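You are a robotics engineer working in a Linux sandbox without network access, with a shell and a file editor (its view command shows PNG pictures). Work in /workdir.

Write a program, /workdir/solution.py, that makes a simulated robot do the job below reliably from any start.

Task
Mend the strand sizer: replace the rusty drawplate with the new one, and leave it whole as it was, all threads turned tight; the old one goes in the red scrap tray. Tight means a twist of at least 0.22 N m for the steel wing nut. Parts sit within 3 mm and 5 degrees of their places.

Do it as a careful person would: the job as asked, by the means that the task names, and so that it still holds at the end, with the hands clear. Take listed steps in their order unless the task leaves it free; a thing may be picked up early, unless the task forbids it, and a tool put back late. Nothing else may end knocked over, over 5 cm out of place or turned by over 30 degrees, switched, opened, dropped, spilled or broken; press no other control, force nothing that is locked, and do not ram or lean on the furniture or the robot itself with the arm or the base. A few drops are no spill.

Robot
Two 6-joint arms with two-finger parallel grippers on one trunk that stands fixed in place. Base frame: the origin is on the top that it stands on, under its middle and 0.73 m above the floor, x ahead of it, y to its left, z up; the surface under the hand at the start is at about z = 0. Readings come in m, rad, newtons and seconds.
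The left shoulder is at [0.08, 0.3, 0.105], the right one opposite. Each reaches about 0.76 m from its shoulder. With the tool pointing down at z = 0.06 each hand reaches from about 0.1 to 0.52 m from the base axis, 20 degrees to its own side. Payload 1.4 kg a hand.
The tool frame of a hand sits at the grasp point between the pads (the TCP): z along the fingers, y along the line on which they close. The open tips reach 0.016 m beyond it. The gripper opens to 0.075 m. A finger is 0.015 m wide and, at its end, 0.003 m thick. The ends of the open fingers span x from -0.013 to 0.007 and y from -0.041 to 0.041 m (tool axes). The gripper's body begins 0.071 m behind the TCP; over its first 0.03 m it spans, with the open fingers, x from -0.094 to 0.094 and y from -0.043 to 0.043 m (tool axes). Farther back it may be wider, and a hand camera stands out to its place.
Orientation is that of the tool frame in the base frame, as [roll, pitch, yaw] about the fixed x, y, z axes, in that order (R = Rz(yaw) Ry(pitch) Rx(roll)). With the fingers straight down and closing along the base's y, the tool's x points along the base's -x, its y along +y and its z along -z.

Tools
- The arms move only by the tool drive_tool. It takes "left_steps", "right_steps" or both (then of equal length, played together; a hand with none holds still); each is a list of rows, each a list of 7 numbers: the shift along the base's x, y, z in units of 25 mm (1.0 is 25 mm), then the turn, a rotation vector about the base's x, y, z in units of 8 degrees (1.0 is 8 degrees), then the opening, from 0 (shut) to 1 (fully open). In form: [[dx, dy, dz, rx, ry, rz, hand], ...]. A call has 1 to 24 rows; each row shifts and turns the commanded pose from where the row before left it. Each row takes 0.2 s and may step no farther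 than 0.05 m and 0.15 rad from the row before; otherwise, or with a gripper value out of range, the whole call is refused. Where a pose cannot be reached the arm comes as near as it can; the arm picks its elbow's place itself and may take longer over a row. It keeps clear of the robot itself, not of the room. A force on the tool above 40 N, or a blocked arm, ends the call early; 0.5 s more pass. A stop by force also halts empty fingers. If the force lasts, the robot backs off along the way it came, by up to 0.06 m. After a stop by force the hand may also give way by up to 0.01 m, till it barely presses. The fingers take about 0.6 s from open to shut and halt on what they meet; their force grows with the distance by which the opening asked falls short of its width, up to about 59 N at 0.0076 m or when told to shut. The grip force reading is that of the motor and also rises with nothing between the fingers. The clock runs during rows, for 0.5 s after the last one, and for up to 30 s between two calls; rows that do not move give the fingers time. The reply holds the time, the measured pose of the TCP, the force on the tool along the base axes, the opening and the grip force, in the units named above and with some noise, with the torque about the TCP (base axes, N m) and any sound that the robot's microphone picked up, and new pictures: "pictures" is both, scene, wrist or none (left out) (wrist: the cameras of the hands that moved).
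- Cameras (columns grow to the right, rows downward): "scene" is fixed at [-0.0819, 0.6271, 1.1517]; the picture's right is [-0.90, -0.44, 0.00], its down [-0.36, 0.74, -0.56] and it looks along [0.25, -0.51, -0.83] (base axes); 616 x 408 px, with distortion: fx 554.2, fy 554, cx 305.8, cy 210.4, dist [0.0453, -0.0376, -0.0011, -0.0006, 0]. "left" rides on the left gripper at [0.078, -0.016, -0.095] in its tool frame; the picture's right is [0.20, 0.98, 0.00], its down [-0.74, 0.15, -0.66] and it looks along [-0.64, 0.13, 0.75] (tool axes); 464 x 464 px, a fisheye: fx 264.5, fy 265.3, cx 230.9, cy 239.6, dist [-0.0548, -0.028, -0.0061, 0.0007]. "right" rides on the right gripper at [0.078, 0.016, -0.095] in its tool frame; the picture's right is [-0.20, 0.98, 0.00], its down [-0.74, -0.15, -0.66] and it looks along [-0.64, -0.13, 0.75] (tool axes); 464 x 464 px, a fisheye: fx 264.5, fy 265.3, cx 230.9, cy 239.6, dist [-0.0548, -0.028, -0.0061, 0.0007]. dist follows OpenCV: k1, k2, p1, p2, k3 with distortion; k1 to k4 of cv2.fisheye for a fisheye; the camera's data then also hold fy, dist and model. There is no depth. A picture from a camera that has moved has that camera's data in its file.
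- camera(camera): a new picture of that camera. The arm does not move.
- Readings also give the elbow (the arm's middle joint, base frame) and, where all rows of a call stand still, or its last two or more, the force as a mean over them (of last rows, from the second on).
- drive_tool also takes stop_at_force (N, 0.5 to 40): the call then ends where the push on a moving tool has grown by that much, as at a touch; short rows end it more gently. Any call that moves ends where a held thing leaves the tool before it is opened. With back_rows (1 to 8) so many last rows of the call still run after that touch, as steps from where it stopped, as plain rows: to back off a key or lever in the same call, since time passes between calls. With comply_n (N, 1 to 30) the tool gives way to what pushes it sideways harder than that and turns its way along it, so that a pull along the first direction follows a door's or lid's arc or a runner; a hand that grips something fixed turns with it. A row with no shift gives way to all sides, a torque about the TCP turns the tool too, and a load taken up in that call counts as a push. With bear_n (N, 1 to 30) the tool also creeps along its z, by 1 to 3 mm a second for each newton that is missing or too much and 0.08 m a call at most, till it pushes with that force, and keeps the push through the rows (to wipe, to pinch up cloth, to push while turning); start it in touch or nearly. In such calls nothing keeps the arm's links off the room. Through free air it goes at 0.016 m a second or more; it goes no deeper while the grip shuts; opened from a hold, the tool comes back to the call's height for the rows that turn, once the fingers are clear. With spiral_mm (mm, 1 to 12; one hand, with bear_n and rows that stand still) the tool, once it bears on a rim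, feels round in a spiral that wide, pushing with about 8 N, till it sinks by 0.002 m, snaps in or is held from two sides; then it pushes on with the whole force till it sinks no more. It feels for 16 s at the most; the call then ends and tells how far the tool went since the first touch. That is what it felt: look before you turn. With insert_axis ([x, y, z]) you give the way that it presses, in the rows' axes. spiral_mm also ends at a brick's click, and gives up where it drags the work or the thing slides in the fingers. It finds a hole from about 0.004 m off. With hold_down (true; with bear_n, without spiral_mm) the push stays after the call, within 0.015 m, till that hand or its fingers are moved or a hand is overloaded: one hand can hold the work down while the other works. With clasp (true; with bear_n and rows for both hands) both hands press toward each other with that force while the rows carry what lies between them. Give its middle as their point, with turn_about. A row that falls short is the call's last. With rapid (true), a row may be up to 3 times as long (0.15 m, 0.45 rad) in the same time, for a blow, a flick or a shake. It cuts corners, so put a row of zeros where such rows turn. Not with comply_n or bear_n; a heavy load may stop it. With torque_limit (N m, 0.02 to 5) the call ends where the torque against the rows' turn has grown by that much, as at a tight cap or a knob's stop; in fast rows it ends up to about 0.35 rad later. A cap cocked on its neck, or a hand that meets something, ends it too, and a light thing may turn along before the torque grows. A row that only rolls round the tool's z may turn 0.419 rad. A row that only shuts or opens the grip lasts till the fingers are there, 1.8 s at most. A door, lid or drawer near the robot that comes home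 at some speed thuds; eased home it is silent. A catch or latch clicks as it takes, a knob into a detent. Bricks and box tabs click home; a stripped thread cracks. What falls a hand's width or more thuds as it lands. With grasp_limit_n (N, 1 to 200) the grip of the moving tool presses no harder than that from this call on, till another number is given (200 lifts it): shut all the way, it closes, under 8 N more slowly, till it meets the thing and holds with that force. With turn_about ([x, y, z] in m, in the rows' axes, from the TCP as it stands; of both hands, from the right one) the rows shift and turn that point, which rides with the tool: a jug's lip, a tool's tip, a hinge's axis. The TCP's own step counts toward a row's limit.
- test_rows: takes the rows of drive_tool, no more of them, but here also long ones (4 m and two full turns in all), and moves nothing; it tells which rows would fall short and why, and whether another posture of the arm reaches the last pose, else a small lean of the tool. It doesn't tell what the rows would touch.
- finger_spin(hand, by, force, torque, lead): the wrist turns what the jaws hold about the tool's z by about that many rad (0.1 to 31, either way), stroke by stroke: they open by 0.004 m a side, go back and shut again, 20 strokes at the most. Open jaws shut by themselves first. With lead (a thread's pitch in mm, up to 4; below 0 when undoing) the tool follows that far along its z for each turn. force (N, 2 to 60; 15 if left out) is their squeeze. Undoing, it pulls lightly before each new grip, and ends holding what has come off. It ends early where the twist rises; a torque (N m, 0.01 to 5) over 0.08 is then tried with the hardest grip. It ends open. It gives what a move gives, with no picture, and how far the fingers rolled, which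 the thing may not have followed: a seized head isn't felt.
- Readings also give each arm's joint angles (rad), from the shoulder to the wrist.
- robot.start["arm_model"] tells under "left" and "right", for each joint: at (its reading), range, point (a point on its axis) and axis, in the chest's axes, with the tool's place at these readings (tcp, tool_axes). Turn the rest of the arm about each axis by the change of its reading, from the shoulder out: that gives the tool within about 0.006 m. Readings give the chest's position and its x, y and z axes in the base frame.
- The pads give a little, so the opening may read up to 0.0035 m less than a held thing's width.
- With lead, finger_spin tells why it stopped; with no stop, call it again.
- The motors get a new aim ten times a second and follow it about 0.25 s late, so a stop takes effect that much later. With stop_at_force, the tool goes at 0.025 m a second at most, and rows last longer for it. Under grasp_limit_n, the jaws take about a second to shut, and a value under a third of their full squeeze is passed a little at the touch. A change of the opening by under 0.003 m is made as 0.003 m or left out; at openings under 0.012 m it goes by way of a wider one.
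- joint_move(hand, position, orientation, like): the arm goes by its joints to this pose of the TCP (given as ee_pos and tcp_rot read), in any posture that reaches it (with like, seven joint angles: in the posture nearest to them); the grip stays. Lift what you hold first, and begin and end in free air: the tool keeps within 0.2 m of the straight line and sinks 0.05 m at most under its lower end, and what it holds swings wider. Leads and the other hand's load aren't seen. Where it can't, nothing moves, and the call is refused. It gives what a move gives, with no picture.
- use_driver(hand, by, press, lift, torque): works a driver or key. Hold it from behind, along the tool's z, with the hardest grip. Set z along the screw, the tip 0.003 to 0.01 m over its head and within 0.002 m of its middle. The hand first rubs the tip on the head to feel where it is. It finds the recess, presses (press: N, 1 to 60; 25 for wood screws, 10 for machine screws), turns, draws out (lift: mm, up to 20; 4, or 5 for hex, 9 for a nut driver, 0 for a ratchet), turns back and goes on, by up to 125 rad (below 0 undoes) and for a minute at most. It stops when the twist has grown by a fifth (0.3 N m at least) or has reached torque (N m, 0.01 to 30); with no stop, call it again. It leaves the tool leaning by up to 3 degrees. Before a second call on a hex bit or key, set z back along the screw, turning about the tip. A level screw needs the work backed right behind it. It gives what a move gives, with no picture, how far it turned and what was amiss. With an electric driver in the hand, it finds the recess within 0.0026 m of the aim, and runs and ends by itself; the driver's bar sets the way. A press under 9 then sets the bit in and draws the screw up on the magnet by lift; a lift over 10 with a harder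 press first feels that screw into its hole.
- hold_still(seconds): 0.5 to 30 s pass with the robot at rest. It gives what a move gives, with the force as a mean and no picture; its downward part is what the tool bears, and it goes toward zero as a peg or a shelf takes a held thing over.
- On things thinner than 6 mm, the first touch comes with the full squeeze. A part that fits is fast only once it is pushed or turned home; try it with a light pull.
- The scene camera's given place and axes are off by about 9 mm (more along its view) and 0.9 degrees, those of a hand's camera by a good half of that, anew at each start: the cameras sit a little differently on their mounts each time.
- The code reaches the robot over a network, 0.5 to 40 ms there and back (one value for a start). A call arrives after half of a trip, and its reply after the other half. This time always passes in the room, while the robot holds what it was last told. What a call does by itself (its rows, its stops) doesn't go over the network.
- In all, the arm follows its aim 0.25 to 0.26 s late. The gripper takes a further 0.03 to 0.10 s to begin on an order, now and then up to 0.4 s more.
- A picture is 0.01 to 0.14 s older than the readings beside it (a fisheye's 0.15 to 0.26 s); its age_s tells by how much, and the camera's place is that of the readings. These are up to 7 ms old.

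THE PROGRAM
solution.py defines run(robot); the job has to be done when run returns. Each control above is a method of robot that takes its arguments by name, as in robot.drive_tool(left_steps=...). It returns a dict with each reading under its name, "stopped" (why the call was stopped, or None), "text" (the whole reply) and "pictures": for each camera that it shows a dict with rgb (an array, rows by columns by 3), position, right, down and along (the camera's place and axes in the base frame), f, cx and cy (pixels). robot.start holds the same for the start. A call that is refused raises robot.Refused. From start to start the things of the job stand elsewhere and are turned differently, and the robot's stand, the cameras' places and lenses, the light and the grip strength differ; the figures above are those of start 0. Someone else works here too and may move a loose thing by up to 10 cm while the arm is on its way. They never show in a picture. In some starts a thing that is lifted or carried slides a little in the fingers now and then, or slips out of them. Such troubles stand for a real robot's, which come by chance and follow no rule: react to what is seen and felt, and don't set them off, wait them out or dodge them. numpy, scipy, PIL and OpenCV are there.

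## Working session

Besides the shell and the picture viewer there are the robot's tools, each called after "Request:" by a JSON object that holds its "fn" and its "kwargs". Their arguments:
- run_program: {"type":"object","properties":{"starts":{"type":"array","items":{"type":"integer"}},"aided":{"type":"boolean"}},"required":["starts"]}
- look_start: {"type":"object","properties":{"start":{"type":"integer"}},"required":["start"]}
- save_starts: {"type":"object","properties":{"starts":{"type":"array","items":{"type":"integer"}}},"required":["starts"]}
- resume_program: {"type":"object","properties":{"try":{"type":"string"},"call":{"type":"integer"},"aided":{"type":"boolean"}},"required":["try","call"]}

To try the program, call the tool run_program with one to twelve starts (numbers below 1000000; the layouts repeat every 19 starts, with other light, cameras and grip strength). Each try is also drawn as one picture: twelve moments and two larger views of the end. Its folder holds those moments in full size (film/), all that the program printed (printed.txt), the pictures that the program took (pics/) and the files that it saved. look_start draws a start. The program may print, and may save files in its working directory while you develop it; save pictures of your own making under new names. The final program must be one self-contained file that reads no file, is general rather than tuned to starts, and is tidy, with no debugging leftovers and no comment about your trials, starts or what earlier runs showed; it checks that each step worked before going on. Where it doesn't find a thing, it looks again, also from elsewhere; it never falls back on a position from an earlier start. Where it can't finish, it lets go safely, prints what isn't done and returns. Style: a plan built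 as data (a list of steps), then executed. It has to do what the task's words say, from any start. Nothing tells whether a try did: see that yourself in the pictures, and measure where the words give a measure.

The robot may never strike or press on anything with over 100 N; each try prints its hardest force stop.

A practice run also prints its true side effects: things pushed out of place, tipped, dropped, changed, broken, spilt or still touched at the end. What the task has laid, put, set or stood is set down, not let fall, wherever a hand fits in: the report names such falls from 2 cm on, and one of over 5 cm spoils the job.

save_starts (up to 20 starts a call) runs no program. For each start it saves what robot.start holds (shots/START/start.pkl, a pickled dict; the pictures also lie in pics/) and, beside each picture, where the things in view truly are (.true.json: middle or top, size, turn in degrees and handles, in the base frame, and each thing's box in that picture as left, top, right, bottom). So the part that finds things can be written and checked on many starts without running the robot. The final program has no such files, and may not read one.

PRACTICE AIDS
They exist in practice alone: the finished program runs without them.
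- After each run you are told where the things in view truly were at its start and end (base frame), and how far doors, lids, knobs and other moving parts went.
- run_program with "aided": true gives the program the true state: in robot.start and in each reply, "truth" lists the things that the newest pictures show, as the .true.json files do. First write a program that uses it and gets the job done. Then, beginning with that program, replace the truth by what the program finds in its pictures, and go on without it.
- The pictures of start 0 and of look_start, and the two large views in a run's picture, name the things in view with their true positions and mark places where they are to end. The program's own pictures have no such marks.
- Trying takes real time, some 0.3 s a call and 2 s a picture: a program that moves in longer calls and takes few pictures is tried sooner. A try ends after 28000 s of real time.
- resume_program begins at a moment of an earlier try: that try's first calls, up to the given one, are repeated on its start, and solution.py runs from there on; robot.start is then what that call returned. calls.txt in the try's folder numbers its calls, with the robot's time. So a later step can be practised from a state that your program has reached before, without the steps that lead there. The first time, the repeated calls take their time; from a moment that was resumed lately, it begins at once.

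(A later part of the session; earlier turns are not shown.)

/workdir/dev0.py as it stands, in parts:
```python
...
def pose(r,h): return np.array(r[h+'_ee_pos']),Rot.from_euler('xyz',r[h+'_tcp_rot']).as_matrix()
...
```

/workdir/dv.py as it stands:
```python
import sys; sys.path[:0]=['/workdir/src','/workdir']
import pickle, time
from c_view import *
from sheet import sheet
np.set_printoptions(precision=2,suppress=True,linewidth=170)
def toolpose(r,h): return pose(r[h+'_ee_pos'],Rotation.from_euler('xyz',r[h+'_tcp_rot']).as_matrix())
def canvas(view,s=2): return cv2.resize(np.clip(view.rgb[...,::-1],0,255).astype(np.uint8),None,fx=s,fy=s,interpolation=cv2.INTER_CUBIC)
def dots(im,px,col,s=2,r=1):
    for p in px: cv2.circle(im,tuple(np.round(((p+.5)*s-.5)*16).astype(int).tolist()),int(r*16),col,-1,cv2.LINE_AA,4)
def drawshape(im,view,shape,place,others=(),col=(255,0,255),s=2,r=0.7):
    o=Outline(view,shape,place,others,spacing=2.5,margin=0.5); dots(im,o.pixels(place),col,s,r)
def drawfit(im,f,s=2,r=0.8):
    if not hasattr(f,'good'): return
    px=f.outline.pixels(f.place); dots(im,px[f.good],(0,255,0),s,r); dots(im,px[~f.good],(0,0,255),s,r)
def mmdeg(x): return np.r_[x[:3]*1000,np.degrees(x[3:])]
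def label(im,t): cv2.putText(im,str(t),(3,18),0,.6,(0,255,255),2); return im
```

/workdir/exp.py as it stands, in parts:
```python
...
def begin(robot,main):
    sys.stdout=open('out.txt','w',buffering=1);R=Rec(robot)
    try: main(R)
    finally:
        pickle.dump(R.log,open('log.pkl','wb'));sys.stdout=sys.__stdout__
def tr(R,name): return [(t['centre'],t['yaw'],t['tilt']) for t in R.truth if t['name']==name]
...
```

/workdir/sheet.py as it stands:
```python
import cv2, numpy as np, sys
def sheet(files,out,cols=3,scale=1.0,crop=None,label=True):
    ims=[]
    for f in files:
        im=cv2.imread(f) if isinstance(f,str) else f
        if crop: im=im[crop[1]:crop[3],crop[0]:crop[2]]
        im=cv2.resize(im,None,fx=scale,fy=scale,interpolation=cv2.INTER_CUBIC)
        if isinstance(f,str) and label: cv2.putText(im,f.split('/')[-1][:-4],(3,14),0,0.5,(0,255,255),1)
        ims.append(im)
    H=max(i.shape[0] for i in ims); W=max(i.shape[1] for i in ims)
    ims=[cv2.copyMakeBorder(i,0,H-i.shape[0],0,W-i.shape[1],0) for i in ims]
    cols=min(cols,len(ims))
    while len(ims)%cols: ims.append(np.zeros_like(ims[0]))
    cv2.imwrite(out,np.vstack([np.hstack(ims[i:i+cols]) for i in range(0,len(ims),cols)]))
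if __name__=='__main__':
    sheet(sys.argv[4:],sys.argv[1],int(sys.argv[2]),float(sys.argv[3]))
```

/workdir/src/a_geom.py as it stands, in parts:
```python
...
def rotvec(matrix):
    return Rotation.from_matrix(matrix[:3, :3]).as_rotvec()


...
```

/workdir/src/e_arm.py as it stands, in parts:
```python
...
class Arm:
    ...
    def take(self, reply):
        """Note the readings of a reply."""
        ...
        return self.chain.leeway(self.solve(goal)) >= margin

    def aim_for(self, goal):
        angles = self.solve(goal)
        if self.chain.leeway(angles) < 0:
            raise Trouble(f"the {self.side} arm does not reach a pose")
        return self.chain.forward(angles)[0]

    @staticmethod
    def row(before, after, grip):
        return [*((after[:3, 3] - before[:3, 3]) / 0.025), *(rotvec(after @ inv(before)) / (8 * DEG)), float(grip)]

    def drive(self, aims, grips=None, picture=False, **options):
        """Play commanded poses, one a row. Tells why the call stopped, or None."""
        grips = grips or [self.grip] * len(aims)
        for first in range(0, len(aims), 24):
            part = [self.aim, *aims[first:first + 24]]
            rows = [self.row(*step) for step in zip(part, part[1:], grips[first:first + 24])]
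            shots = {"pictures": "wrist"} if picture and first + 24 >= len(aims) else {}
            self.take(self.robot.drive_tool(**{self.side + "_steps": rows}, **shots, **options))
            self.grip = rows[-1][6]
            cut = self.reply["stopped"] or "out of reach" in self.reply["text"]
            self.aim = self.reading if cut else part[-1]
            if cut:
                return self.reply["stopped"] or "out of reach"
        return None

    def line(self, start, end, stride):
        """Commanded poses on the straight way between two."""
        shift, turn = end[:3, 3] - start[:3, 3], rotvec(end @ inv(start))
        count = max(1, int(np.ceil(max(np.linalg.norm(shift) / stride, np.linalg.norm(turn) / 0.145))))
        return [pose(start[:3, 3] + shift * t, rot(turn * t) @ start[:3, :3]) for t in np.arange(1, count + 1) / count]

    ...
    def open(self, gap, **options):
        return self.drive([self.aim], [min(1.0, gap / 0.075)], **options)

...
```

Request:
{"fn": "resume_program", "kwargs": {"try": "008_start3", "call": 13, "aided": true}}

```text
start 3: the program ran to its end; ended at 85 s after 37 calls; force stops 0; side effects: none; picture: runs/011_start3/film.png
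truly, at the start (base frame, m): new drawplate middle [0.23, -0.29, 0.034], turned -90.0 degrees; green clamp bar middle [0.23, -0.04, 0.088], turned -90.0 degrees; brass collar middle [0.23, 0.034, 0.103], turned -90.0 degrees; brass collar middle [0.23, -0.114, 0.103], turned -90.0 degrees; steel wing nut middle [0.23, 0.034, 0.122], turned -90.0 degrees; steel wing nut middle [0.23, -0.114, 0.122], turned -90.0 degrees; rusty drawplate middle [0.23, -0.04, 0.052], turned -90.0 degrees; sizer scrap top [0.25, 0.22, 0.004], turned -90.0 degrees; red scrap tray middle [0.25, 0.22, 0.015], turned -90.0 degrees; leaflet middle [0.49, -0.01, 0.133], turned -89.0 degrees; narrow key stave middle [0.335, 0.72, 0.073], turned 180.0 degrees
truly, at the end (base frame, m): new drawplate middle [0.23, -0.29, 0.034], turned -90.0 degrees; green clamp bar middle [0.23, -0.04, 0.088], turned -90.0 degrees; brass collar middle [0.23, 0.034, 0.103], turned -90.0 degrees; brass collar middle [0.23, -0.114, 0.103], turned -90.0 degrees; steel wing nut middle [0.23, 0.034, 0.122], turned -90.0 degrees; steel wing nut middle [0.23, -0.114, 0.122], turned -43.0 degrees; rusty drawplate middle [0.23, -0.04, 0.052], turned -90.0 degrees; sizer scrap top [0.25, 0.22, 0.004], turned -90.0 degrees; red scrap tray middle [0.25, 0.22, 0.015], turned -90.0 degrees; leaflet middle [0.49, -0.01, 0.133], turned -89.0 degrees; narrow key stave middle [0.335, 0.72, 0.073], turned 180.0 degrees
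```

```bash
cd /workdir; cat $(ls -d runs/* | tail -1)/out.txt
```

```text
[ 229.5 -107.6  128.9] [-179.7    2.3  -39.7] [-0.9, -0.5, -0.4] [0.01, 0.0, 0.0] None 21.9 0.0749
[ 229.4 -107.   154.4] [-179.5    2.3  -39.6] [-0.6, -0.6, -1.2] [0.03, 0.0, 0.03] None 22.6 0.0749
a
[ 229.4 -106.8  155.5] [-179.5    2.3  -39.6] [0.1, -1.1, 0.5] [0.0, -0.01, -0.02] None 23.4 0.0749
[ 229.4 -106.8  155.5] [-179.5    2.3  -39.6] [-0.2, -0.4, -0.3] [-0.01, -0.02, 0.0] None 24.1 0.0749
[ 229.4 -107.3  156.1] [-179.5    2.3  -39.7] [-0.3, 0.0, -0.8] [0.01, -0.02, 0.04] None 24.8 0.0749
[ 229.3 -107.2  156.6] [-179.5    2.3  -39.6] [0.5, 0.0, -1.3] [0.05, 0.0, 0.0] None 25.5 0.0749
[ 229.4 -107.   157.4] [-179.5    2.3  -39.6] [0.0, 0.1, -1.1] [0.03, 0.03, 0.0] None 26.2 0.0749
[ 229.6 -107.3  158.3] [-179.5    2.3  -39.7] [-0.2, -0.5, -0.7] [0.03, 0.0, 0.03] None 26.9 0.0749
[ 229.4 -107.1  159.2] [-179.4    2.3  -39.6] [-0.4, -0.8, -0.8] [0.07, 0.0, -0.02] None 27.6 0.0749
[ 229.3 -107.1  159.9] [-179.4    2.3  -39.6] [-0.7, -1.7, 0.3] [0.03, 0.02, 0.0] None 28.3 0.0749
[ 229.3 -107.2  155.9] [-179.6    2.   -39.5] [0.3, -0.3, 1.0] [-0.02, 0.02, -0.01] None 29.1 0.0749
b
[ 229.9 -107.7  156.8] [-179.5    2.   -39.6] [-0.1, 0.2, 1.1] [-0.03, 0.02, 0.01] None 30.0 0.0749
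[ 230.8 -107.6  157.3] [-179.5    2.   -39.7] [-0.5, 0.2, 0.2] [0.01, 0.02, -0.01] None 30.9 0.0749
[ 230.4 -108.3  157.2] [-179.6    2.   -39.7] [0.7, 1.1, 0.3] [0.01, 0.02, 0.0] None 31.8 0.0749
[ 230.1 -107.6  158.2] [-179.5    2.   -39.6] [0.9, -0.1, -0.3] [-0.02, 0.03, 0.01] None 32.7 0.0749
[ 230.7 -107.8  158.5] [-179.5    2.   -39.7] [-0.4, 0.0, 0.4] [0.03, 0.0, 0.05] None 33.6 0.0749
[ 230.  -107.8  158.5] [-179.6    2.   -39.6] [0.7, 0.3, 0.6] [0.0, 0.02, 0.01] None 34.5 0.0749
[ 230.4 -107.6  160.1] [-179.5    2.   -39.6] [-1.2, -0.7, -0.6] [0.05, -0.03, -0.02] None 35.4 0.0749
[ 230.1 -108.2  160.5] [-179.5    2.   -39.7] [0.5, 0.3, 0.1] [0.02, 0.02, 0.0] None 36.3 0.0749
[ 230.  -108.1  156.1] [-179.6    2.   -39.6] [-0.4, 0.2, 0.1] [-0.01, 0.03, -0.03] None 37.0 0.0749
d
[ 229.8 -108.6  155.9] [-179.3    2.1  -39.5] [-0.1, 1.4, -0.1] [-0.03, 0.01, 0.03] None 39.0 0.0155
[ 230.  -107.9  156.8] [-179.3    1.8  -39.3] [0.0, 0.3, 0.0] [0.0, 0.01, 0.01] None 41.1 0.0155
[ 230.2 -108.1  157. ] [-179.3    1.8  -39.3] [-0.5, 0.7, 0.7] [0.02, 0.0, -0.03] None 43.2 0.0152
[ 230.7 -107.9  157.4] [-179.4    1.8  -39.4] [0.3, 0.7, 0.2] [-0.02, 0.01, 0.03] None 45.3 0.0149
[ 230.4 -107.7  158.8] [-179.4    1.8  -39.3] [0.3, -0.2, 0.2] [-0.01, 0.01, 0.0] None 47.2 0.0152
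[ 230.2 -108.1  158.9] [-179.5    1.7  -39.3] [0.8, -0.1, 1.2] [-0.04, 0.03, 0.02] None 49.1 0.0145
[ 230.2 -108.2  159. ] [-179.6    1.7  -39.4] [0.9, 1.2, 0.8] [-0.01, 0.01, 0.03] None 51.2 0.0149
[ 231.  -108.8  159.1] [-179.7    1.7  -39.5] [1.1, 1.3, 0.2] [-0.02, 0.04, -0.03] None 53.3 0.0149
[ 230.7 -108.5  154.9] [-179.4    1.7  -39.4] [0.0, 0.3, 0.2] [-0.04, 0.04, 0.0] None 54.5 0.0749
c
[ 231.2 -108.   154.8] [-179.4    1.8  -39.6] [0.4, -0.7, -1.3] [0.02, 0.0, 0.0] None 58.4 0.0749
[ 230.9 -107.7  154.5] [-179.3    1.8  -39.7] [1.1, 0.0, 0.4] [-0.03, 0.0, -0.01] None 62.1 0.0749
[ 230.9 -108.2  154.8] [-179.4    1.8  -39.8] [-0.9, -1.4, -1.0] [0.0, -0.06, -0.04] None 65.9 0.0749
[ 231.1 -108.6  154.5] [-179.4    1.8  -39.8] [-1.4, -0.4, -0.9] [0.02, 0.02, -0.05] None 69.7 0.0749
[ 230.4 -108.   154.9] [-179.4    1.9  -39.8] [0.6, 0.5, 1.5] [0.0, 0.0, 0.02] None 73.4 0.0749
[ 230.7 -107.9  154.5] [-179.4    1.9  -39.7] [1.7, 0.4, 0.6] [0.0, -0.01, -0.03] None 77.1 0.0749
[ 229.8 -107.6  155.6] [-179.4    1.9  -39.8] [0.5, 0.8, 0.3] [0.0, 0.02, -0.03] None 80.8 0.0749
[ 231.4 -108.2  154.9] [-179.6    1.9  -39.5] [-0.9, -0.7, 0.0] [0.03, -0.04, 0.0] None 84.5 0.0749
```

```bash
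cd /workdir; cat > solution.py <<'E'
import sys; sys.path.insert(0,'/workdir')
from exp import *
def main(R):
    def go(rows,**k):
        r=R.drive_tool(right_steps=rows,**k);print(np.round(np.array(r['right_ee_pos'])*1000,1),np.round(np.degrees(r['right_tcp_rot']),1),r['right_wrist_force'],r['right_ft_torque'],r['stopped'],r['clock'],r['right_finger_gap']);return r
    go([[0,0,0,0,0,0,1]]);go([[0,0,1.0,0,0,0,1]])
    print('+.14 -.06 mm x12: .96 per call, 0 if rounded')
    for i in range(4): go([[0,0,.14/25,0,0,0,1],[0,0,-.06/25,0,0,0,1]]*12)
    print('+1.4 -.6 mrad: .55deg per call, 0 if rounded')
    for i in range(4): go([[0,0,0,0,0,.0014/8/DEG,1],[0,0,0,0,0,-.0006/8/DEG,1]]*12)
def run(robot): begin(robot,main)
E
```

```text
(no output)
```

Request:
{"fn": "resume_program", "kwargs": {"try": "008_start3", "call": 13, "aided": true}}

```text
start 3: the program ran to its end; ended at 65 s after 10 calls; force stops 0; side effects: none; picture: runs/012_start3/film.png
truly, at the start (base frame, m): new drawplate middle [0.23, -0.29, 0.034], turned -90.0 degrees; green clamp bar middle [0.23, -0.04, 0.088], turned -90.0 degrees; brass collar middle [0.23, 0.034, 0.103], turned -90.0 degrees; brass collar middle [0.23, -0.114, 0.103], turned -90.0 degrees; steel wing nut middle [0.23, 0.034, 0.122], turned -90.0 degrees; steel wing nut middle [0.23, -0.114, 0.122], turned -90.0 degrees; rusty drawplate middle [0.23, -0.04, 0.052], turned -90.0 degrees; sizer scrap top [0.25, 0.22, 0.004], turned -90.0 degrees; red scrap tray middle [0.25, 0.22, 0.015], turned -90.0 degrees; leaflet middle [0.49, -0.01, 0.133], turned -89.0 degrees; narrow key stave middle [0.335, 0.72, 0.073], turned 180.0 degrees
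truly, at the end (base frame, m): new drawplate middle [0.23, -0.29, 0.034], turned -90.0 degrees; green clamp bar middle [0.23, -0.04, 0.088], turned -90.0 degrees; brass collar middle [0.23, 0.034, 0.103], turned -90.0 degrees; brass collar middle [0.23, -0.114, 0.103], turned -90.0 degrees; steel wing nut middle [0.23, 0.034, 0.122], turned -90.0 degrees; steel wing nut middle [0.23, -0.114, 0.122], turned -43.0 degrees; rusty drawplate middle [0.23, -0.04, 0.052], turned -90.0 degrees; sizer scrap top [0.25, 0.22, 0.004], turned -90.0 degrees; red scrap tray middle [0.25, 0.22, 0.015], turned -90.0 degrees; leaflet middle [0.49, -0.01, 0.133], turned -89.0 degrees; narrow key stave middle [0.335, 0.72, 0.073], turned 180.0 degrees
```

```bash
cd /workdir; cat $(ls -d runs/* | tail -1)/out.txt
```

```text
[ 229.5 -107.6  128.9] [-179.7    2.3  -39.7] [-0.9, -0.5, -0.4] [0.01, 0.0, 0.0] None 21.9 0.0749
[ 229.6 -107.   154.7] [-179.5    2.3  -39.6] [-0.7, -0.8, -1.1] [0.02, 0.0, 0.03] None 22.6 0.0749
+.14 -.06 mm x12: .96 per call, 0 if rounded
[ 230.  -106.9  155.7] [-179.5    2.3  -39.7] [0.1, -0.8, 0.9] [-0.01, -0.01, -0.03] None 27.9 0.0749
[ 230.1 -107.7  154.8] [-179.6    2.2  -39.8] [-0.2, -0.1, -0.5] [0.02, -0.01, 0.01] None 33.3 0.0749
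[ 230.  -107.1  155.8] [-179.5    2.3  -39.7] [0.4, 0.8, -0.1] [-0.01, -0.02, 0.03] None 38.6 0.0749
[ 229.7 -107.5  155.5] [-179.5    2.2  -39.7] [-0.4, -0.1, 0.5] [-0.01, 0.04, 0.01] None 43.9 0.0749
+1.4 -.6 mrad: .55deg per call, 0 if rounded
[ 230.  -107.8  154.7] [-179.3    2.   -39. ] [0.2, 0.6, 0.5] [0.02, -0.01, 0.0] None 49.2 0.0749
[ 230.3 -107.6  155.7] [-179.3    1.7  -38.5] [-0.3, -0.9, 0.6] [0.0, -0.01, -0.02] None 54.5 0.0749
[ 230.4 -108.   154.9] [-179.4    1.7  -37.7] [0.2, -0.2, -0.4] [0.0, -0.02, -0.01] None 59.8 0.0749
[ 230.8 -108.1  154.9] [-179.3    1.7  -37.3] [-0.7, 0.5, -0.4] [0.0, -0.02, 0.04] None 65.1 0.0749
```

```bash
cd /workdir
cat > solution.py <<'E'
import sys; sys.path.insert(0,'/workdir')
from exp import *
def main(R):
    def go(rows,**k):
        r=R.drive_tool(right_steps=rows,pictures='wrist',**k);print(np.round(np.array(r['right_ee_pos'])*1000,1),np.round(np.degrees(r['right_tcp_rot']),1),r['right_wrist_force'],r['right_ft_torque'],r['stopped'],r['clock'],r['right_finger_gap'],tr(R,'steel wing nut')[-1]);return r
    L=pickle.load(open('/workdir/runs/008_start3/log.pkl','rb'))
    rows=[list(map(float,r)) for r in L[37][1]['right_steps']]
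    go(rows[:1]);go(rows[1:10]);go(rows[10:12]);go(rows[12:14]);go(rows[14:16]);go(rows[16:18]);go(rows[18:])
    go([[0,0,.2,0,0,0,rows[-1][6]]]*2);go([[0,0,.2,0,0,0,rows[-1][6]]]*2)
def run(robot): begin(robot,main)
E
```

```text
(no output)
```

Request:
{"fn": "resume_program", "kwargs": {"try": "008_start3", "call": 41, "aided": true}}

```text
refused: call: 1 to 39 in that try
```

```bash
cd /workdir; cat $(ls -d runs/* | tail -1)/out.txt; wc -l runs/008_start3/calls.txt; tail -8 runs/008_start3/calls.txt
```

```text
[ 229.5 -107.6  128.9] [-179.7    2.3  -39.7] [-0.9, -0.5, -0.4] [0.01, 0.0, 0.0] None 21.9 0.0749
[ 229.6 -107.   154.7] [-179.5    2.3  -39.6] [-0.7, -0.8, -1.1] [0.02, 0.0, 0.03] None 22.6 0.0749
+.14 -.06 mm x12: .96 per call, 0 if rounded
[ 230.  -106.9  155.7] [-179.5    2.3  -39.7] [0.1, -0.8, 0.9] [-0.01, -0.01, -0.03] None 27.9 0.0749
[ 230.1 -107.7  154.8] [-179.6    2.2  -39.8] [-0.2, -0.1, -0.5] [0.02, -0.01, 0.01] None 33.3 0.0749
[ 230.  -107.1  155.8] [-179.5    2.3  -39.7] [0.4, 0.8, -0.1] [-0.01, -0.02, 0.03] None 38.6 0.0749
[ 229.7 -107.5  155.5] [-179.5    2.2  -39.7] [-0.4, -0.1, 0.5] [-0.01, 0.04, 0.01] None 43.9 0.0749
+1.4 -.6 mrad: .55deg per call, 0 if rounded
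[ 230.  -107.8  154.7] [-179.3    2.   -39. ] [0.2, 0.6, 0.5] [0.02, -0.01, 0.0] None 49.2 0.0749
[ 230.3 -107.6  155.7] [-179.3    1.7  -38.5] [-0.3, -0.9, 0.6] [0.0, -0.01, -0.02] None 54.5 0.0749
[ 230.4 -108.   154.9] [-179.4    1.7  -37.7] [0.2, -0.2, -0.4] [0.0, -0.02, -0.01] None 59.8 0.0749
[ 230.8 -108.1  154.9] [-179.3    1.7  -37.3] [-0.7, 0.5, -0.4] [0.0, -0.02, 0.04] None 65.1 0.0749
39 runs/008_start3/calls.txt
32 95.4 s drive_tool
33 96.2 s drive_tool
34 102.0 s drive_tool
35 103.1 s drive_tool
36 103.8 s drive_tool
37 109.4 s drive_tool
38 110.5 s drive_tool
39 111.2 s drive_tool
```

Request:
{"fn": "resume_program", "kwargs": {"try": "008_start3", "call": 36, "aided": true}}

```text
start 3: the program ran to its end; ended at 115 s after 9 calls; force stops 0; side effects: none; picture: runs/013_start3/film.png
truly, at the start (base frame, m): new drawplate middle [0.23, -0.29, 0.034], turned -90.0 degrees; green clamp bar middle [0.23, -0.04, 0.088], turned -90.0 degrees; brass collar middle [0.23, 0.034, 0.103], turned -90.0 degrees; brass collar middle [0.23, -0.114, 0.103], turned -90.0 degrees; steel wing nut middle [0.23, 0.034, 0.122], turned -90.0 degrees; steel wing nut middle [0.23, -0.114, 0.122], turned -90.0 degrees; rusty drawplate middle [0.23, -0.04, 0.052], turned -90.0 degrees; sizer scrap top [0.25, 0.22, 0.004], turned -90.0 degrees; red scrap tray middle [0.25, 0.22, 0.015], turned -90.0 degrees; leaflet middle [0.49, -0.01, 0.133], turned -89.0 degrees; narrow key stave middle [0.335, 0.72, 0.073], turned 180.0 degrees
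truly, at the end (base frame, m): new drawplate middle [0.23, -0.29, 0.034], turned -90.0 degrees; green clamp bar middle [0.23, -0.04, 0.088], turned -90.0 degrees; brass collar middle [0.23, 0.034, 0.103], turned -90.0 degrees; brass collar middle [0.23, -0.114, 0.103], turned -90.0 degrees; steel wing nut middle [0.23, 0.034, 0.122], turned -90.0 degrees; steel wing nut middle [0.23, -0.114, 0.129], turned 122.0 degrees; rusty drawplate middle [0.23, -0.04, 0.052], turned -90.0 degrees; sizer scrap top [0.25, 0.22, 0.004], turned -90.0 degrees; red scrap tray middle [0.25, 0.22, 0.015], turned -90.0 degrees; leaflet middle [0.49, -0.01, 0.133], turned -89.0 degrees; narrow key stave middle [0.335, 0.72, 0.073], turned 180.0 degrees
```

```bash
cd /workdir; d=$(ls -d runs/* | tail -1); cat $d/out.txt; ls $d/pics; python3 sheet.py tmp/s.png 3 1 $(ls $d/pics/*right.png | tail -9)
```

```text
[ 229.8 -106.2  131.1] [-179.5    1.9  -39.5] [-0.7, -0.7, -0.5] [0.0, -0.02, 0.0] None 105.0 0.064 ([0.23, -0.114, 0.129], 121.0, 0)
[ 229.5 -107.9  132.9] [178.9  -1.5 140.6] [0.2, 0.3, 0.3] [-0.01, -0.04, 0.0] None 107.3 0.064 ([0.23, -0.114, 0.129], 121.0, 0)
[ 227.3 -109.9  132.8] [179.8  -1.5 140.7] [0.6, -0.2, 1.4] [-0.03, 0.07, 0.01] None 108.5 0.0178 ([0.23, -0.114, 0.129], 121.0, 0)
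[ 228.  -114.6  133. ] [-178.9   -0.9  177.9] [-0.9, -7.0, 0.1] [0.51, -0.26, -1.53] None 109.4 0.029 ([0.23, -0.114, 0.129], 122.0, 0)
   ! 5 ['stopped in row 2 (right hand): the held thing left the tool; the commanded pose is now the measured one']
[ 238.7 -100.5  131.4] [ 179.     3.3 -129.9] [0.5, 0.3, 0.0] [0.02, -0.02, 0.03] stopped in row 2 (right hand): the held thing left the tool; the commanded pose is now the measured one 111.2 0.0149 ([0.23, -0.114, 0.129], 122.0, 0)
[239.7 -94.3 130.9] [-179.4    5.4  -84.9] [0.4, 3.7, 1.7] [-0.04, 0.01, -0.06] None 112.3 0.0149 ([0.23, -0.114, 0.129], 122.0, 0)
[240.  -88.  130.8] [-176.     5.6  -39.2] [1.4, 4.0, 2.2] [-0.01, 0.04, -0.07] None 113.2 0.0145 ([0.23, -0.114, 0.129], 122.0, 0)
[241.  -92.1 140.1] [-176.5    4.7  -39.3] [1.3, 1.7, -2.1] [0.0, -0.02, -0.04] None 114.2 0.0145 ([0.23, -0.114, 0.129], 122.0, 0)
[236.9 -99.3 150.4] [-178.5    4.3  -39.5] [-0.5, -0.8, -1.4] [0.03, -0.03, 0.01] None 115.1 0.0149 ([0.23, -0.114, 0.129], 122.0, 0)
056_right.json
056_right.png
057_right.json
057_right.png
058_right.json
058_right.png
060_right.json
060_right.png
061_right.json
061_right.png
062_right.json
062_right.png
063_right.json
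063_right.png
064_right.json
064_right.png
066_right.json
066_right.png
```

View /workdir/tmp/s.png

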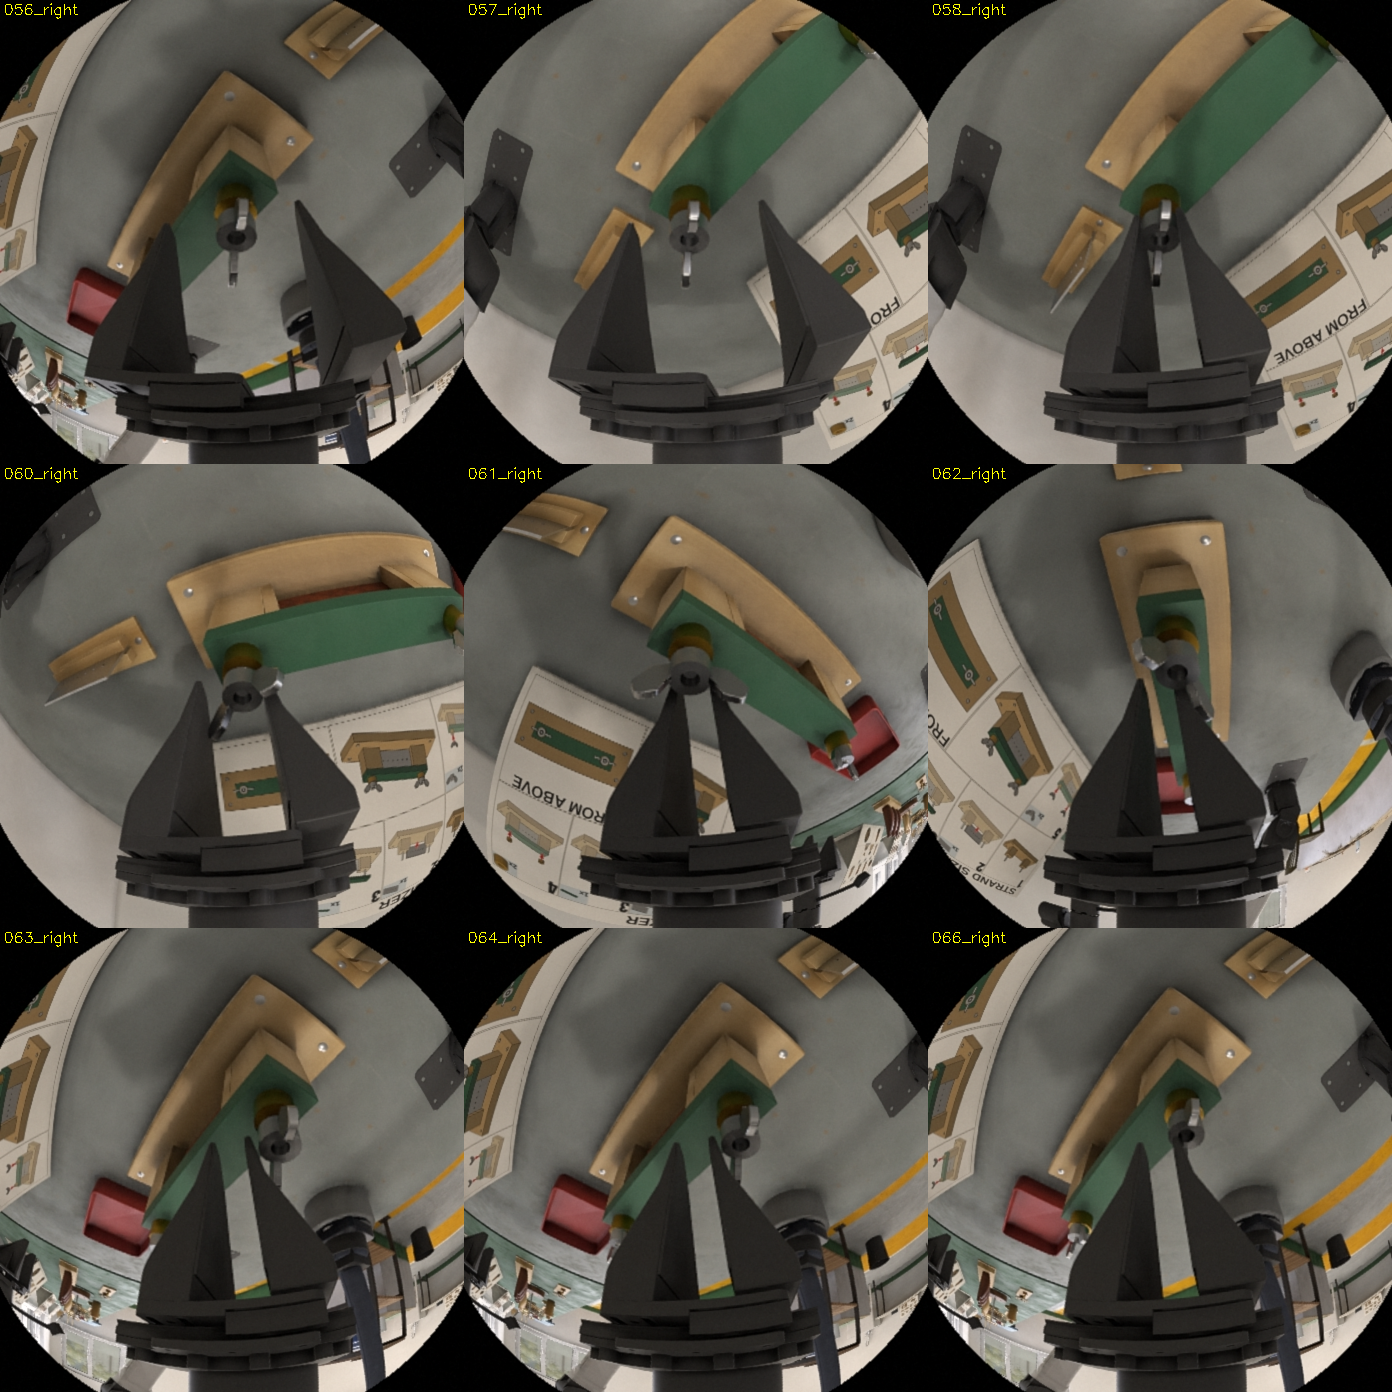

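```bash
cd /workdir; python3 - <<'E'
import re
s=open('src/e_arm.py').read()
old=s[s.index("    @staticmethod\n    def row("):s.index("    def line(")]
new='''    def drive(self, aims, grips=None, picture=False, **options):
        """Play commanded poses, one a row. Tells why the call stopped, or None."""
        grips = grips or [self.grip] * len(aims)
        for first in range(0, len(aims), 24):
            rows, at = [], self.aim
            for aim, grip in zip(aims[first:first + 24], grips[first:]):
                step = np.r_[aim[:3, 3] - at[:3, 3], rotvec(aim @ inv(at))].round(4)  # the robot takes no finer steps
                at = pose(at[:3, 3] + step[:3], rot(step[3:]) @ at[:3, :3])
                rows.append([*(step[:3] / 0.025), *(step[3:] / (8 * DEG)), float(grip)])
            shots = {"pictures": "wrist"} if picture and first + 24 >= len(aims) else {}
            self.take(self.robot.drive_tool(**{self.side + "_steps": rows}, **shots, **options))
            self.grip = rows[-1][6]
            cut = self.reply["stopped"] or "out of reach" in self.reply["text"]
            self.aim = self.reading if cut else at
            if cut:
                return self.reply["stopped"] or "out of reach"
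        return None

'''
open('src/e_arm.py','w').write(s.replace(old,new))
E
cat > solution.py <<'E'
import sys; sys.path.insert(0,'/workdir')
from exp import *
def main(R):
    g=[.2067]
    def go(tag,rows,**k):
        r=R.drive_tool(right_steps=rows,**k);print(tag,np.round(np.array(r['right_ee_pos'])*1000,1),np.round(np.degrees(r['right_tcp_rot']),1),r['right_wrist_force'],r['right_ft_torque'],r['stopped'],r['right_finger_gap'],tr(R,'steel wing nut')[-1]);return r
    def pull():
        go('   pull',[[0,0,.08,0,0,0,g[0]]]*3);go('   back',[[0,0,-.08,0,0,0,g[0]]]*3)
    def turn(a,**k):
        z=Rotation.from_euler('xyz',R.log[-1][2]['right_tcp_rot']).as_matrix()[:,2];n=int(np.ceil(abs(a)/8))
        go(f'turn {a}',[[0,0,0,*(-z*a/8/n),g[0]]]*n,torque_limit=.4)
    pull()
    go('open',[[0,0,0,0,0,0,.5]]*5);go('close',[[0,0,0,0,0,0,.3],[0,0,0,0,0,0,g[0]]]);pull()
    turn(20);pull()
    turn(-45);pull()
    turn(-45);pull()
    turn(-90);pull()
    for i in range(4): turn(45);pull()
def run(robot): begin(robot,main)
E
```

```text
(no output)
```

Request:
{"fn": "resume_program", "kwargs": {"try": "008_start3", "call": 36, "aided": true}}

```text
start 3: the program ran to its end; ended at 144 s after 30 calls; force stops 0; side effects: sizer nut1 is still touched; picture: runs/014_start3/film.png
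truly, at the start (base frame, m): new drawplate middle [0.23, -0.29, 0.034], turned -90.0 degrees; green clamp bar middle [0.23, -0.04, 0.088], turned -90.0 degrees; brass collar middle [0.23, 0.034, 0.103], turned -90.0 degrees; brass collar middle [0.23, -0.114, 0.103], turned -90.0 degrees; steel wing nut middle [0.23, 0.034, 0.122], turned -90.0 degrees; steel wing nut middle [0.23, -0.114, 0.122], turned -90.0 degrees; rusty drawplate middle [0.23, -0.04, 0.052], turned -90.0 degrees; sizer scrap top [0.25, 0.22, 0.004], turned -90.0 degrees; red scrap tray middle [0.25, 0.22, 0.015], turned -90.0 degrees; leaflet middle [0.49, -0.01, 0.133], turned -89.0 degrees; narrow key stave middle [0.335, 0.72, 0.073], turned 180.0 degrees
truly, at the end (base frame, m): new drawplate middle [0.23, -0.29, 0.034], turned -90.0 degrees; green clamp bar middle [0.23, -0.04, 0.088], turned -90.0 degrees; brass collar middle [0.23, 0.034, 0.103], turned -90.0 degrees; brass collar middle [0.23, -0.114, 0.103], turned -90.0 degrees; steel wing nut middle [0.23, 0.034, 0.122], turned -90.0 degrees; steel wing nut middle [0.23, -0.114, 0.129], turned 124.0 degrees; rusty drawplate middle [0.23, -0.04, 0.052], turned -90.0 degrees; sizer scrap top [0.25, 0.22, 0.004], turned -90.0 degrees; red scrap tray middle [0.25, 0.22, 0.015], turned -90.0 degrees; leaflet middle [0.49, -0.01, 0.133], turned -89.0 degrees; narrow key stave middle [0.335, 0.72, 0.073], turned 180.0 degrees
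```

```bash
cd /workdir; d=$(ls -d runs/* | tail -1); cat $d/out.txt
```

```text
   pull [ 228.9 -106.8  136.4] [-179.8    2.2  -39.7] [-0.7, -0.6, -0.3] [0.0, 0.01, -0.02] None 0.0178 ([0.23, -0.113, 0.134], 120.0, 0)
   back [ 229.2 -107.6  131.3] [-179.7    2.2  -39.7] [-0.2, 0.4, 3.6] [-0.06, 0.09, 0.01] None 0.0178 ([0.23, -0.114, 0.129], 121.0, 0)
open [ 229.9 -106.7  130.4] [-179.5    2.2  -39.7] [0.7, 0.2, 0.2] [0.0, 0.0, 0.04] None 0.0376 ([0.23, -0.114, 0.129], 121.0, 0)
close [ 229.5 -107.8  130.7] [-179.7    2.1  -39.7] [-0.3, 0.5, 0.8] [-0.04, 0.0, -0.05] None 0.0178 ([0.23, -0.114, 0.129], 121.0, 0)
   pull [ 229.5 -106.7  136.5] [-179.5    2.1  -39.6] [-0.9, -1.6, -0.1] [0.02, -0.02, 0.03] None 0.0178 ([0.231, -0.113, 0.135], 121.0, 0)
   back [ 229.2 -107.8  130.9] [-179.7    2.2  -39.8] [-0.1, 1.0, 2.8] [-0.03, 0.0, -0.02] None 0.0175 ([0.23, -0.114, 0.129], 121.0, 0)
   ! 7 ['stopped in row 3 (right hand): the torque grew by the amount asked; the commanded pose is now the measured one']
turn 20 [ 228.8 -107.9  130.7] [-179.3    2.4  -36.4] [-0.2, 0.8, -0.5] [0.04, 0.0, -0.05] stopped in row 3 (right hand): the torque grew by the amount asked; the commanded pose is now the measured one 0.0178 ([0.23, -0.114, 0.129], 122.0, 0)
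   pull [ 229.1 -107.6  136.5] [-179.4    2.4  -35.6] [0.2, -0.1, -1.5] [0.0, -0.05, -0.03] None 0.0178 ([0.23, -0.113, 0.135], 123.0, 0)
   back [ 229.2 -108.2  131.1] [-179.4    2.3  -35.5] [1.0, 0.7, -1.0] [-0.01, 0.04, -0.02] None 0.0178 ([0.23, -0.114, 0.129], 123.0, 0)
turn -45 [ 229.5 -109.6  130.8] [178.8   1.6 -79.9] [-0.6, -2.6, -3.2] [0.09, -0.04, 0.05] None 0.0178 ([0.23, -0.114, 0.129], 80.0, 0)
   pull [ 228.7 -109.   135. ] [178.7   1.6 -80. ] [-0.7, -3.4, -10.8] [-0.01, -0.05, 0.02] None 0.0178 ([0.23, -0.114, 0.129], 80.0, 0)
   back [ 229.4 -109.   134. ] [178.9   1.9 -80.2] [1.3, 2.9, 9.6] [-0.03, 0.03, -0.02] None 0.0178 ([0.23, -0.114, 0.129], 80.0, 0)
turn -45 [ 229.1 -110.2  133.9] [ 178.4    0.4 -124.5] [0.9, -0.9, 8.3] [0.05, -0.02, 0.07] None 0.0178 ([0.23, -0.114, 0.129], 36.0, 0)
   pull [ 228.8 -110.1  134.8] [ 178.4    0.  -124.5] [-1.6, -3.6, -8.3] [0.04, 0.0, 0.02] None 0.0178 ([0.23, -0.114, 0.129], 36.0, 0)
   back [ 229.3 -110.7  133.9] [ 178.4    0.3 -124.7] [1.2, 2.0, 10.1] [-0.07, 0.05, 0.0] None 0.0178 ([0.23, -0.114, 0.129], 36.0, 0)
turn -90 [ 226.6 -109.6  134.4] [179.6  -1.  145.2] [2.7, -1.5, 10.5] [0.0, -0.01, 0.03] None 0.0178 ([0.23, -0.114, 0.128], -54.0, 0)
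   pull [ 226.7 -109.7  135.3] [179.8  -1.  145. ] [-2.6, -1.5, -7.0] [0.15, -0.04, 0.02] None 0.0178 ([0.23, -0.114, 0.128], -54.0, 0)
   back [ 226.9 -109.7  134.3] [179.6  -1.1 144.9] [1.4, -0.9, 12.0] [-0.06, -0.09, 0.04] None 0.0178 ([0.23, -0.114, 0.128], -54.0, 0)
turn 45 [ 227.4 -110.3  133.6] [ 178.6   -0.6 -170.6] [2.0, -0.4, 10.4] [-0.05, -0.05, -0.08] None 0.0178 ([0.23, -0.114, 0.129], -11.0, 0)
   pull [ 227.7 -110.3  134.7] [ 178.9   -1.1 -170.6] [-2.5, -2.7, -8.9] [0.12, -0.02, -0.04] None 0.0178 ([0.23, -0.114, 0.129], -11.0, 0)
   back [ 227.2 -110.   134.1] [ 178.8   -0.8 -170.4] [2.6, -0.1, 9.0] [0.0, 0.07, -0.04] None 0.0178 ([0.23, -0.114, 0.129], -10.0, 0)
turn 45 [ 228.3 -109.8  133.2] [ 178.9    0.4 -125.4] [3.1, 0.2, 10.1] [0.08, 0.06, -0.06] None 0.0178 ([0.23, -0.114, 0.129], 34.0, 0)
   pull [ 228.6 -110.2  134.2] [ 178.8   -0.1 -125.5] [-2.7, -3.1, -12.5] [0.03, 0.04, -0.03] None 0.0178 ([0.23, -0.114, 0.129], 34.0, 0)
   back [ 228.8 -110.5  133.4] [ 178.8    0.2 -125.5] [0.9, 0.9, 6.6] [0.01, 0.06, -0.05] None 0.0178 ([0.23, -0.114, 0.129], 34.0, 0)
turn 45 [ 229.3 -109.3  132.7] [178.9   1.1 -80.8] [-0.6, 0.1, 4.9] [-0.01, -0.1, -0.04] None 0.0178 ([0.23, -0.114, 0.129], 79.0, 0)
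   pull [ 228.6 -109.1  133.9] [178.5   0.7 -80.7] [-0.7, -4.0, -12.0] [-0.01, -0.09, 0.03] None 0.0178 ([0.23, -0.114, 0.129], 79.0, 0)
   back [ 229.2 -109.1  132.8] [179.    1.2 -80.7] [0.0, 2.3, 8.5] [-0.05, 0.07, -0.07] None 0.0178 ([0.23, -0.114, 0.129], 79.0, 0)
turn 45 [ 229.5 -108.4  132.9] [-179.9    1.5  -35.5] [-0.7, 1.4, 6.1] [-0.06, -0.08, -0.02] None 0.0178 ([0.23, -0.114, 0.129], 124.0, 0)
   pull [ 229.5 -108.3  136.8] [180.    1.5 -35.4] [-0.7, -0.3, -0.6] [-0.03, -0.03, -0.02] None 0.0178 ([0.23, -0.114, 0.133], 124.0, 0)
   back [ 229.1 -108.4  132.8] [180.    1.5 -35.3] [0.2, 0.9, 5.8] [0.04, -0.07, 0.01] None 0.0178 ([0.23, -0.114, 0.129], 124.0, 0)
```

```bash
cd /workdir
cat > solution.py <<'E'
import sys; sys.path.insert(0,'/workdir')
from exp import *
def main(R):
    g=[.1]
    def go(tag,rows,**k):
        r=R.drive_tool(right_steps=rows,**k);print(tag,np.round(np.array(r['right_ee_pos'])*1000,1),np.round(np.degrees(r['right_tcp_rot']),1),r['right_wrist_force'],r['right_ft_torque'],r['stopped'],r['right_finger_gap'],r['right_finger_force'],tr(R,'steel wing nut')[-1]);return r
    def turn(a,**k):
        z=Rotation.from_euler('xyz',R.log[-1][2]['right_tcp_rot']).as_matrix()[:,2];n=int(np.ceil(abs(a)/8))
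        go(f'turn {a}',[[0,0,0,*(-z*a/8/n),g[0]]]*n+[[0,0,0,0,0,0,g[0]]]*2)
    go('close',[[0,0,0,0,0,0,g[0]]]*2)
    for i in range(6): turn(4)
    for i in range(32): turn(-4)
def run(robot): begin(robot,main)
E
```

```text
(no output)
```

Request:
{"fn": "resume_program", "kwargs": {"try": "008_start3", "call": 12, "aided": true}}

```text
start 3: the program ran to its end; ended at 63 s after 39 calls; force stops 0; side effects: sizer nut1 is still touched; picture: runs/015_start3/film.png
truly, at the start (base frame, m): new drawplate middle [0.23, -0.29, 0.034], turned -90.0 degrees; green clamp bar middle [0.23, -0.04, 0.088], turned -90.0 degrees; brass collar middle [0.23, 0.034, 0.103], turned -90.0 degrees; brass collar middle [0.23, -0.114, 0.103], turned -90.0 degrees; steel wing nut middle [0.23, 0.034, 0.122], turned -90.0 degrees; steel wing nut middle [0.23, -0.114, 0.122], turned -90.0 degrees; rusty drawplate middle [0.23, -0.04, 0.052], turned -90.0 degrees; sizer scrap top [0.25, 0.22, 0.004], turned -90.0 degrees; red scrap tray middle [0.25, 0.22, 0.015], turned -90.0 degrees; leaflet middle [0.49, -0.01, 0.133], turned -89.0 degrees; narrow key stave middle [0.335, 0.72, 0.073], turned 180.0 degrees
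truly, at the end (base frame, m): new drawplate middle [0.23, -0.29, 0.034], turned -90.0 degrees; green clamp bar middle [0.23, -0.04, 0.088], turned -90.0 degrees; brass collar middle [0.23, 0.034, 0.103], turned -90.0 degrees; brass collar middle [0.23, -0.114, 0.103], turned -90.0 degrees; steel wing nut middle [0.23, 0.034, 0.122], turned -90.0 degrees; steel wing nut middle [0.23, -0.114, 0.122], turned -146.0 degrees; rusty drawplate middle [0.23, -0.04, 0.052], turned -90.0 degrees; sizer scrap top [0.25, 0.22, 0.004], turned -90.0 degrees; red scrap tray middle [0.25, 0.22, 0.015], turned -90.0 degrees; leaflet middle [0.49, -0.01, 0.133], turned -89.0 degrees; narrow key stave middle [0.335, 0.72, 0.073], turned 180.0 degrees
```

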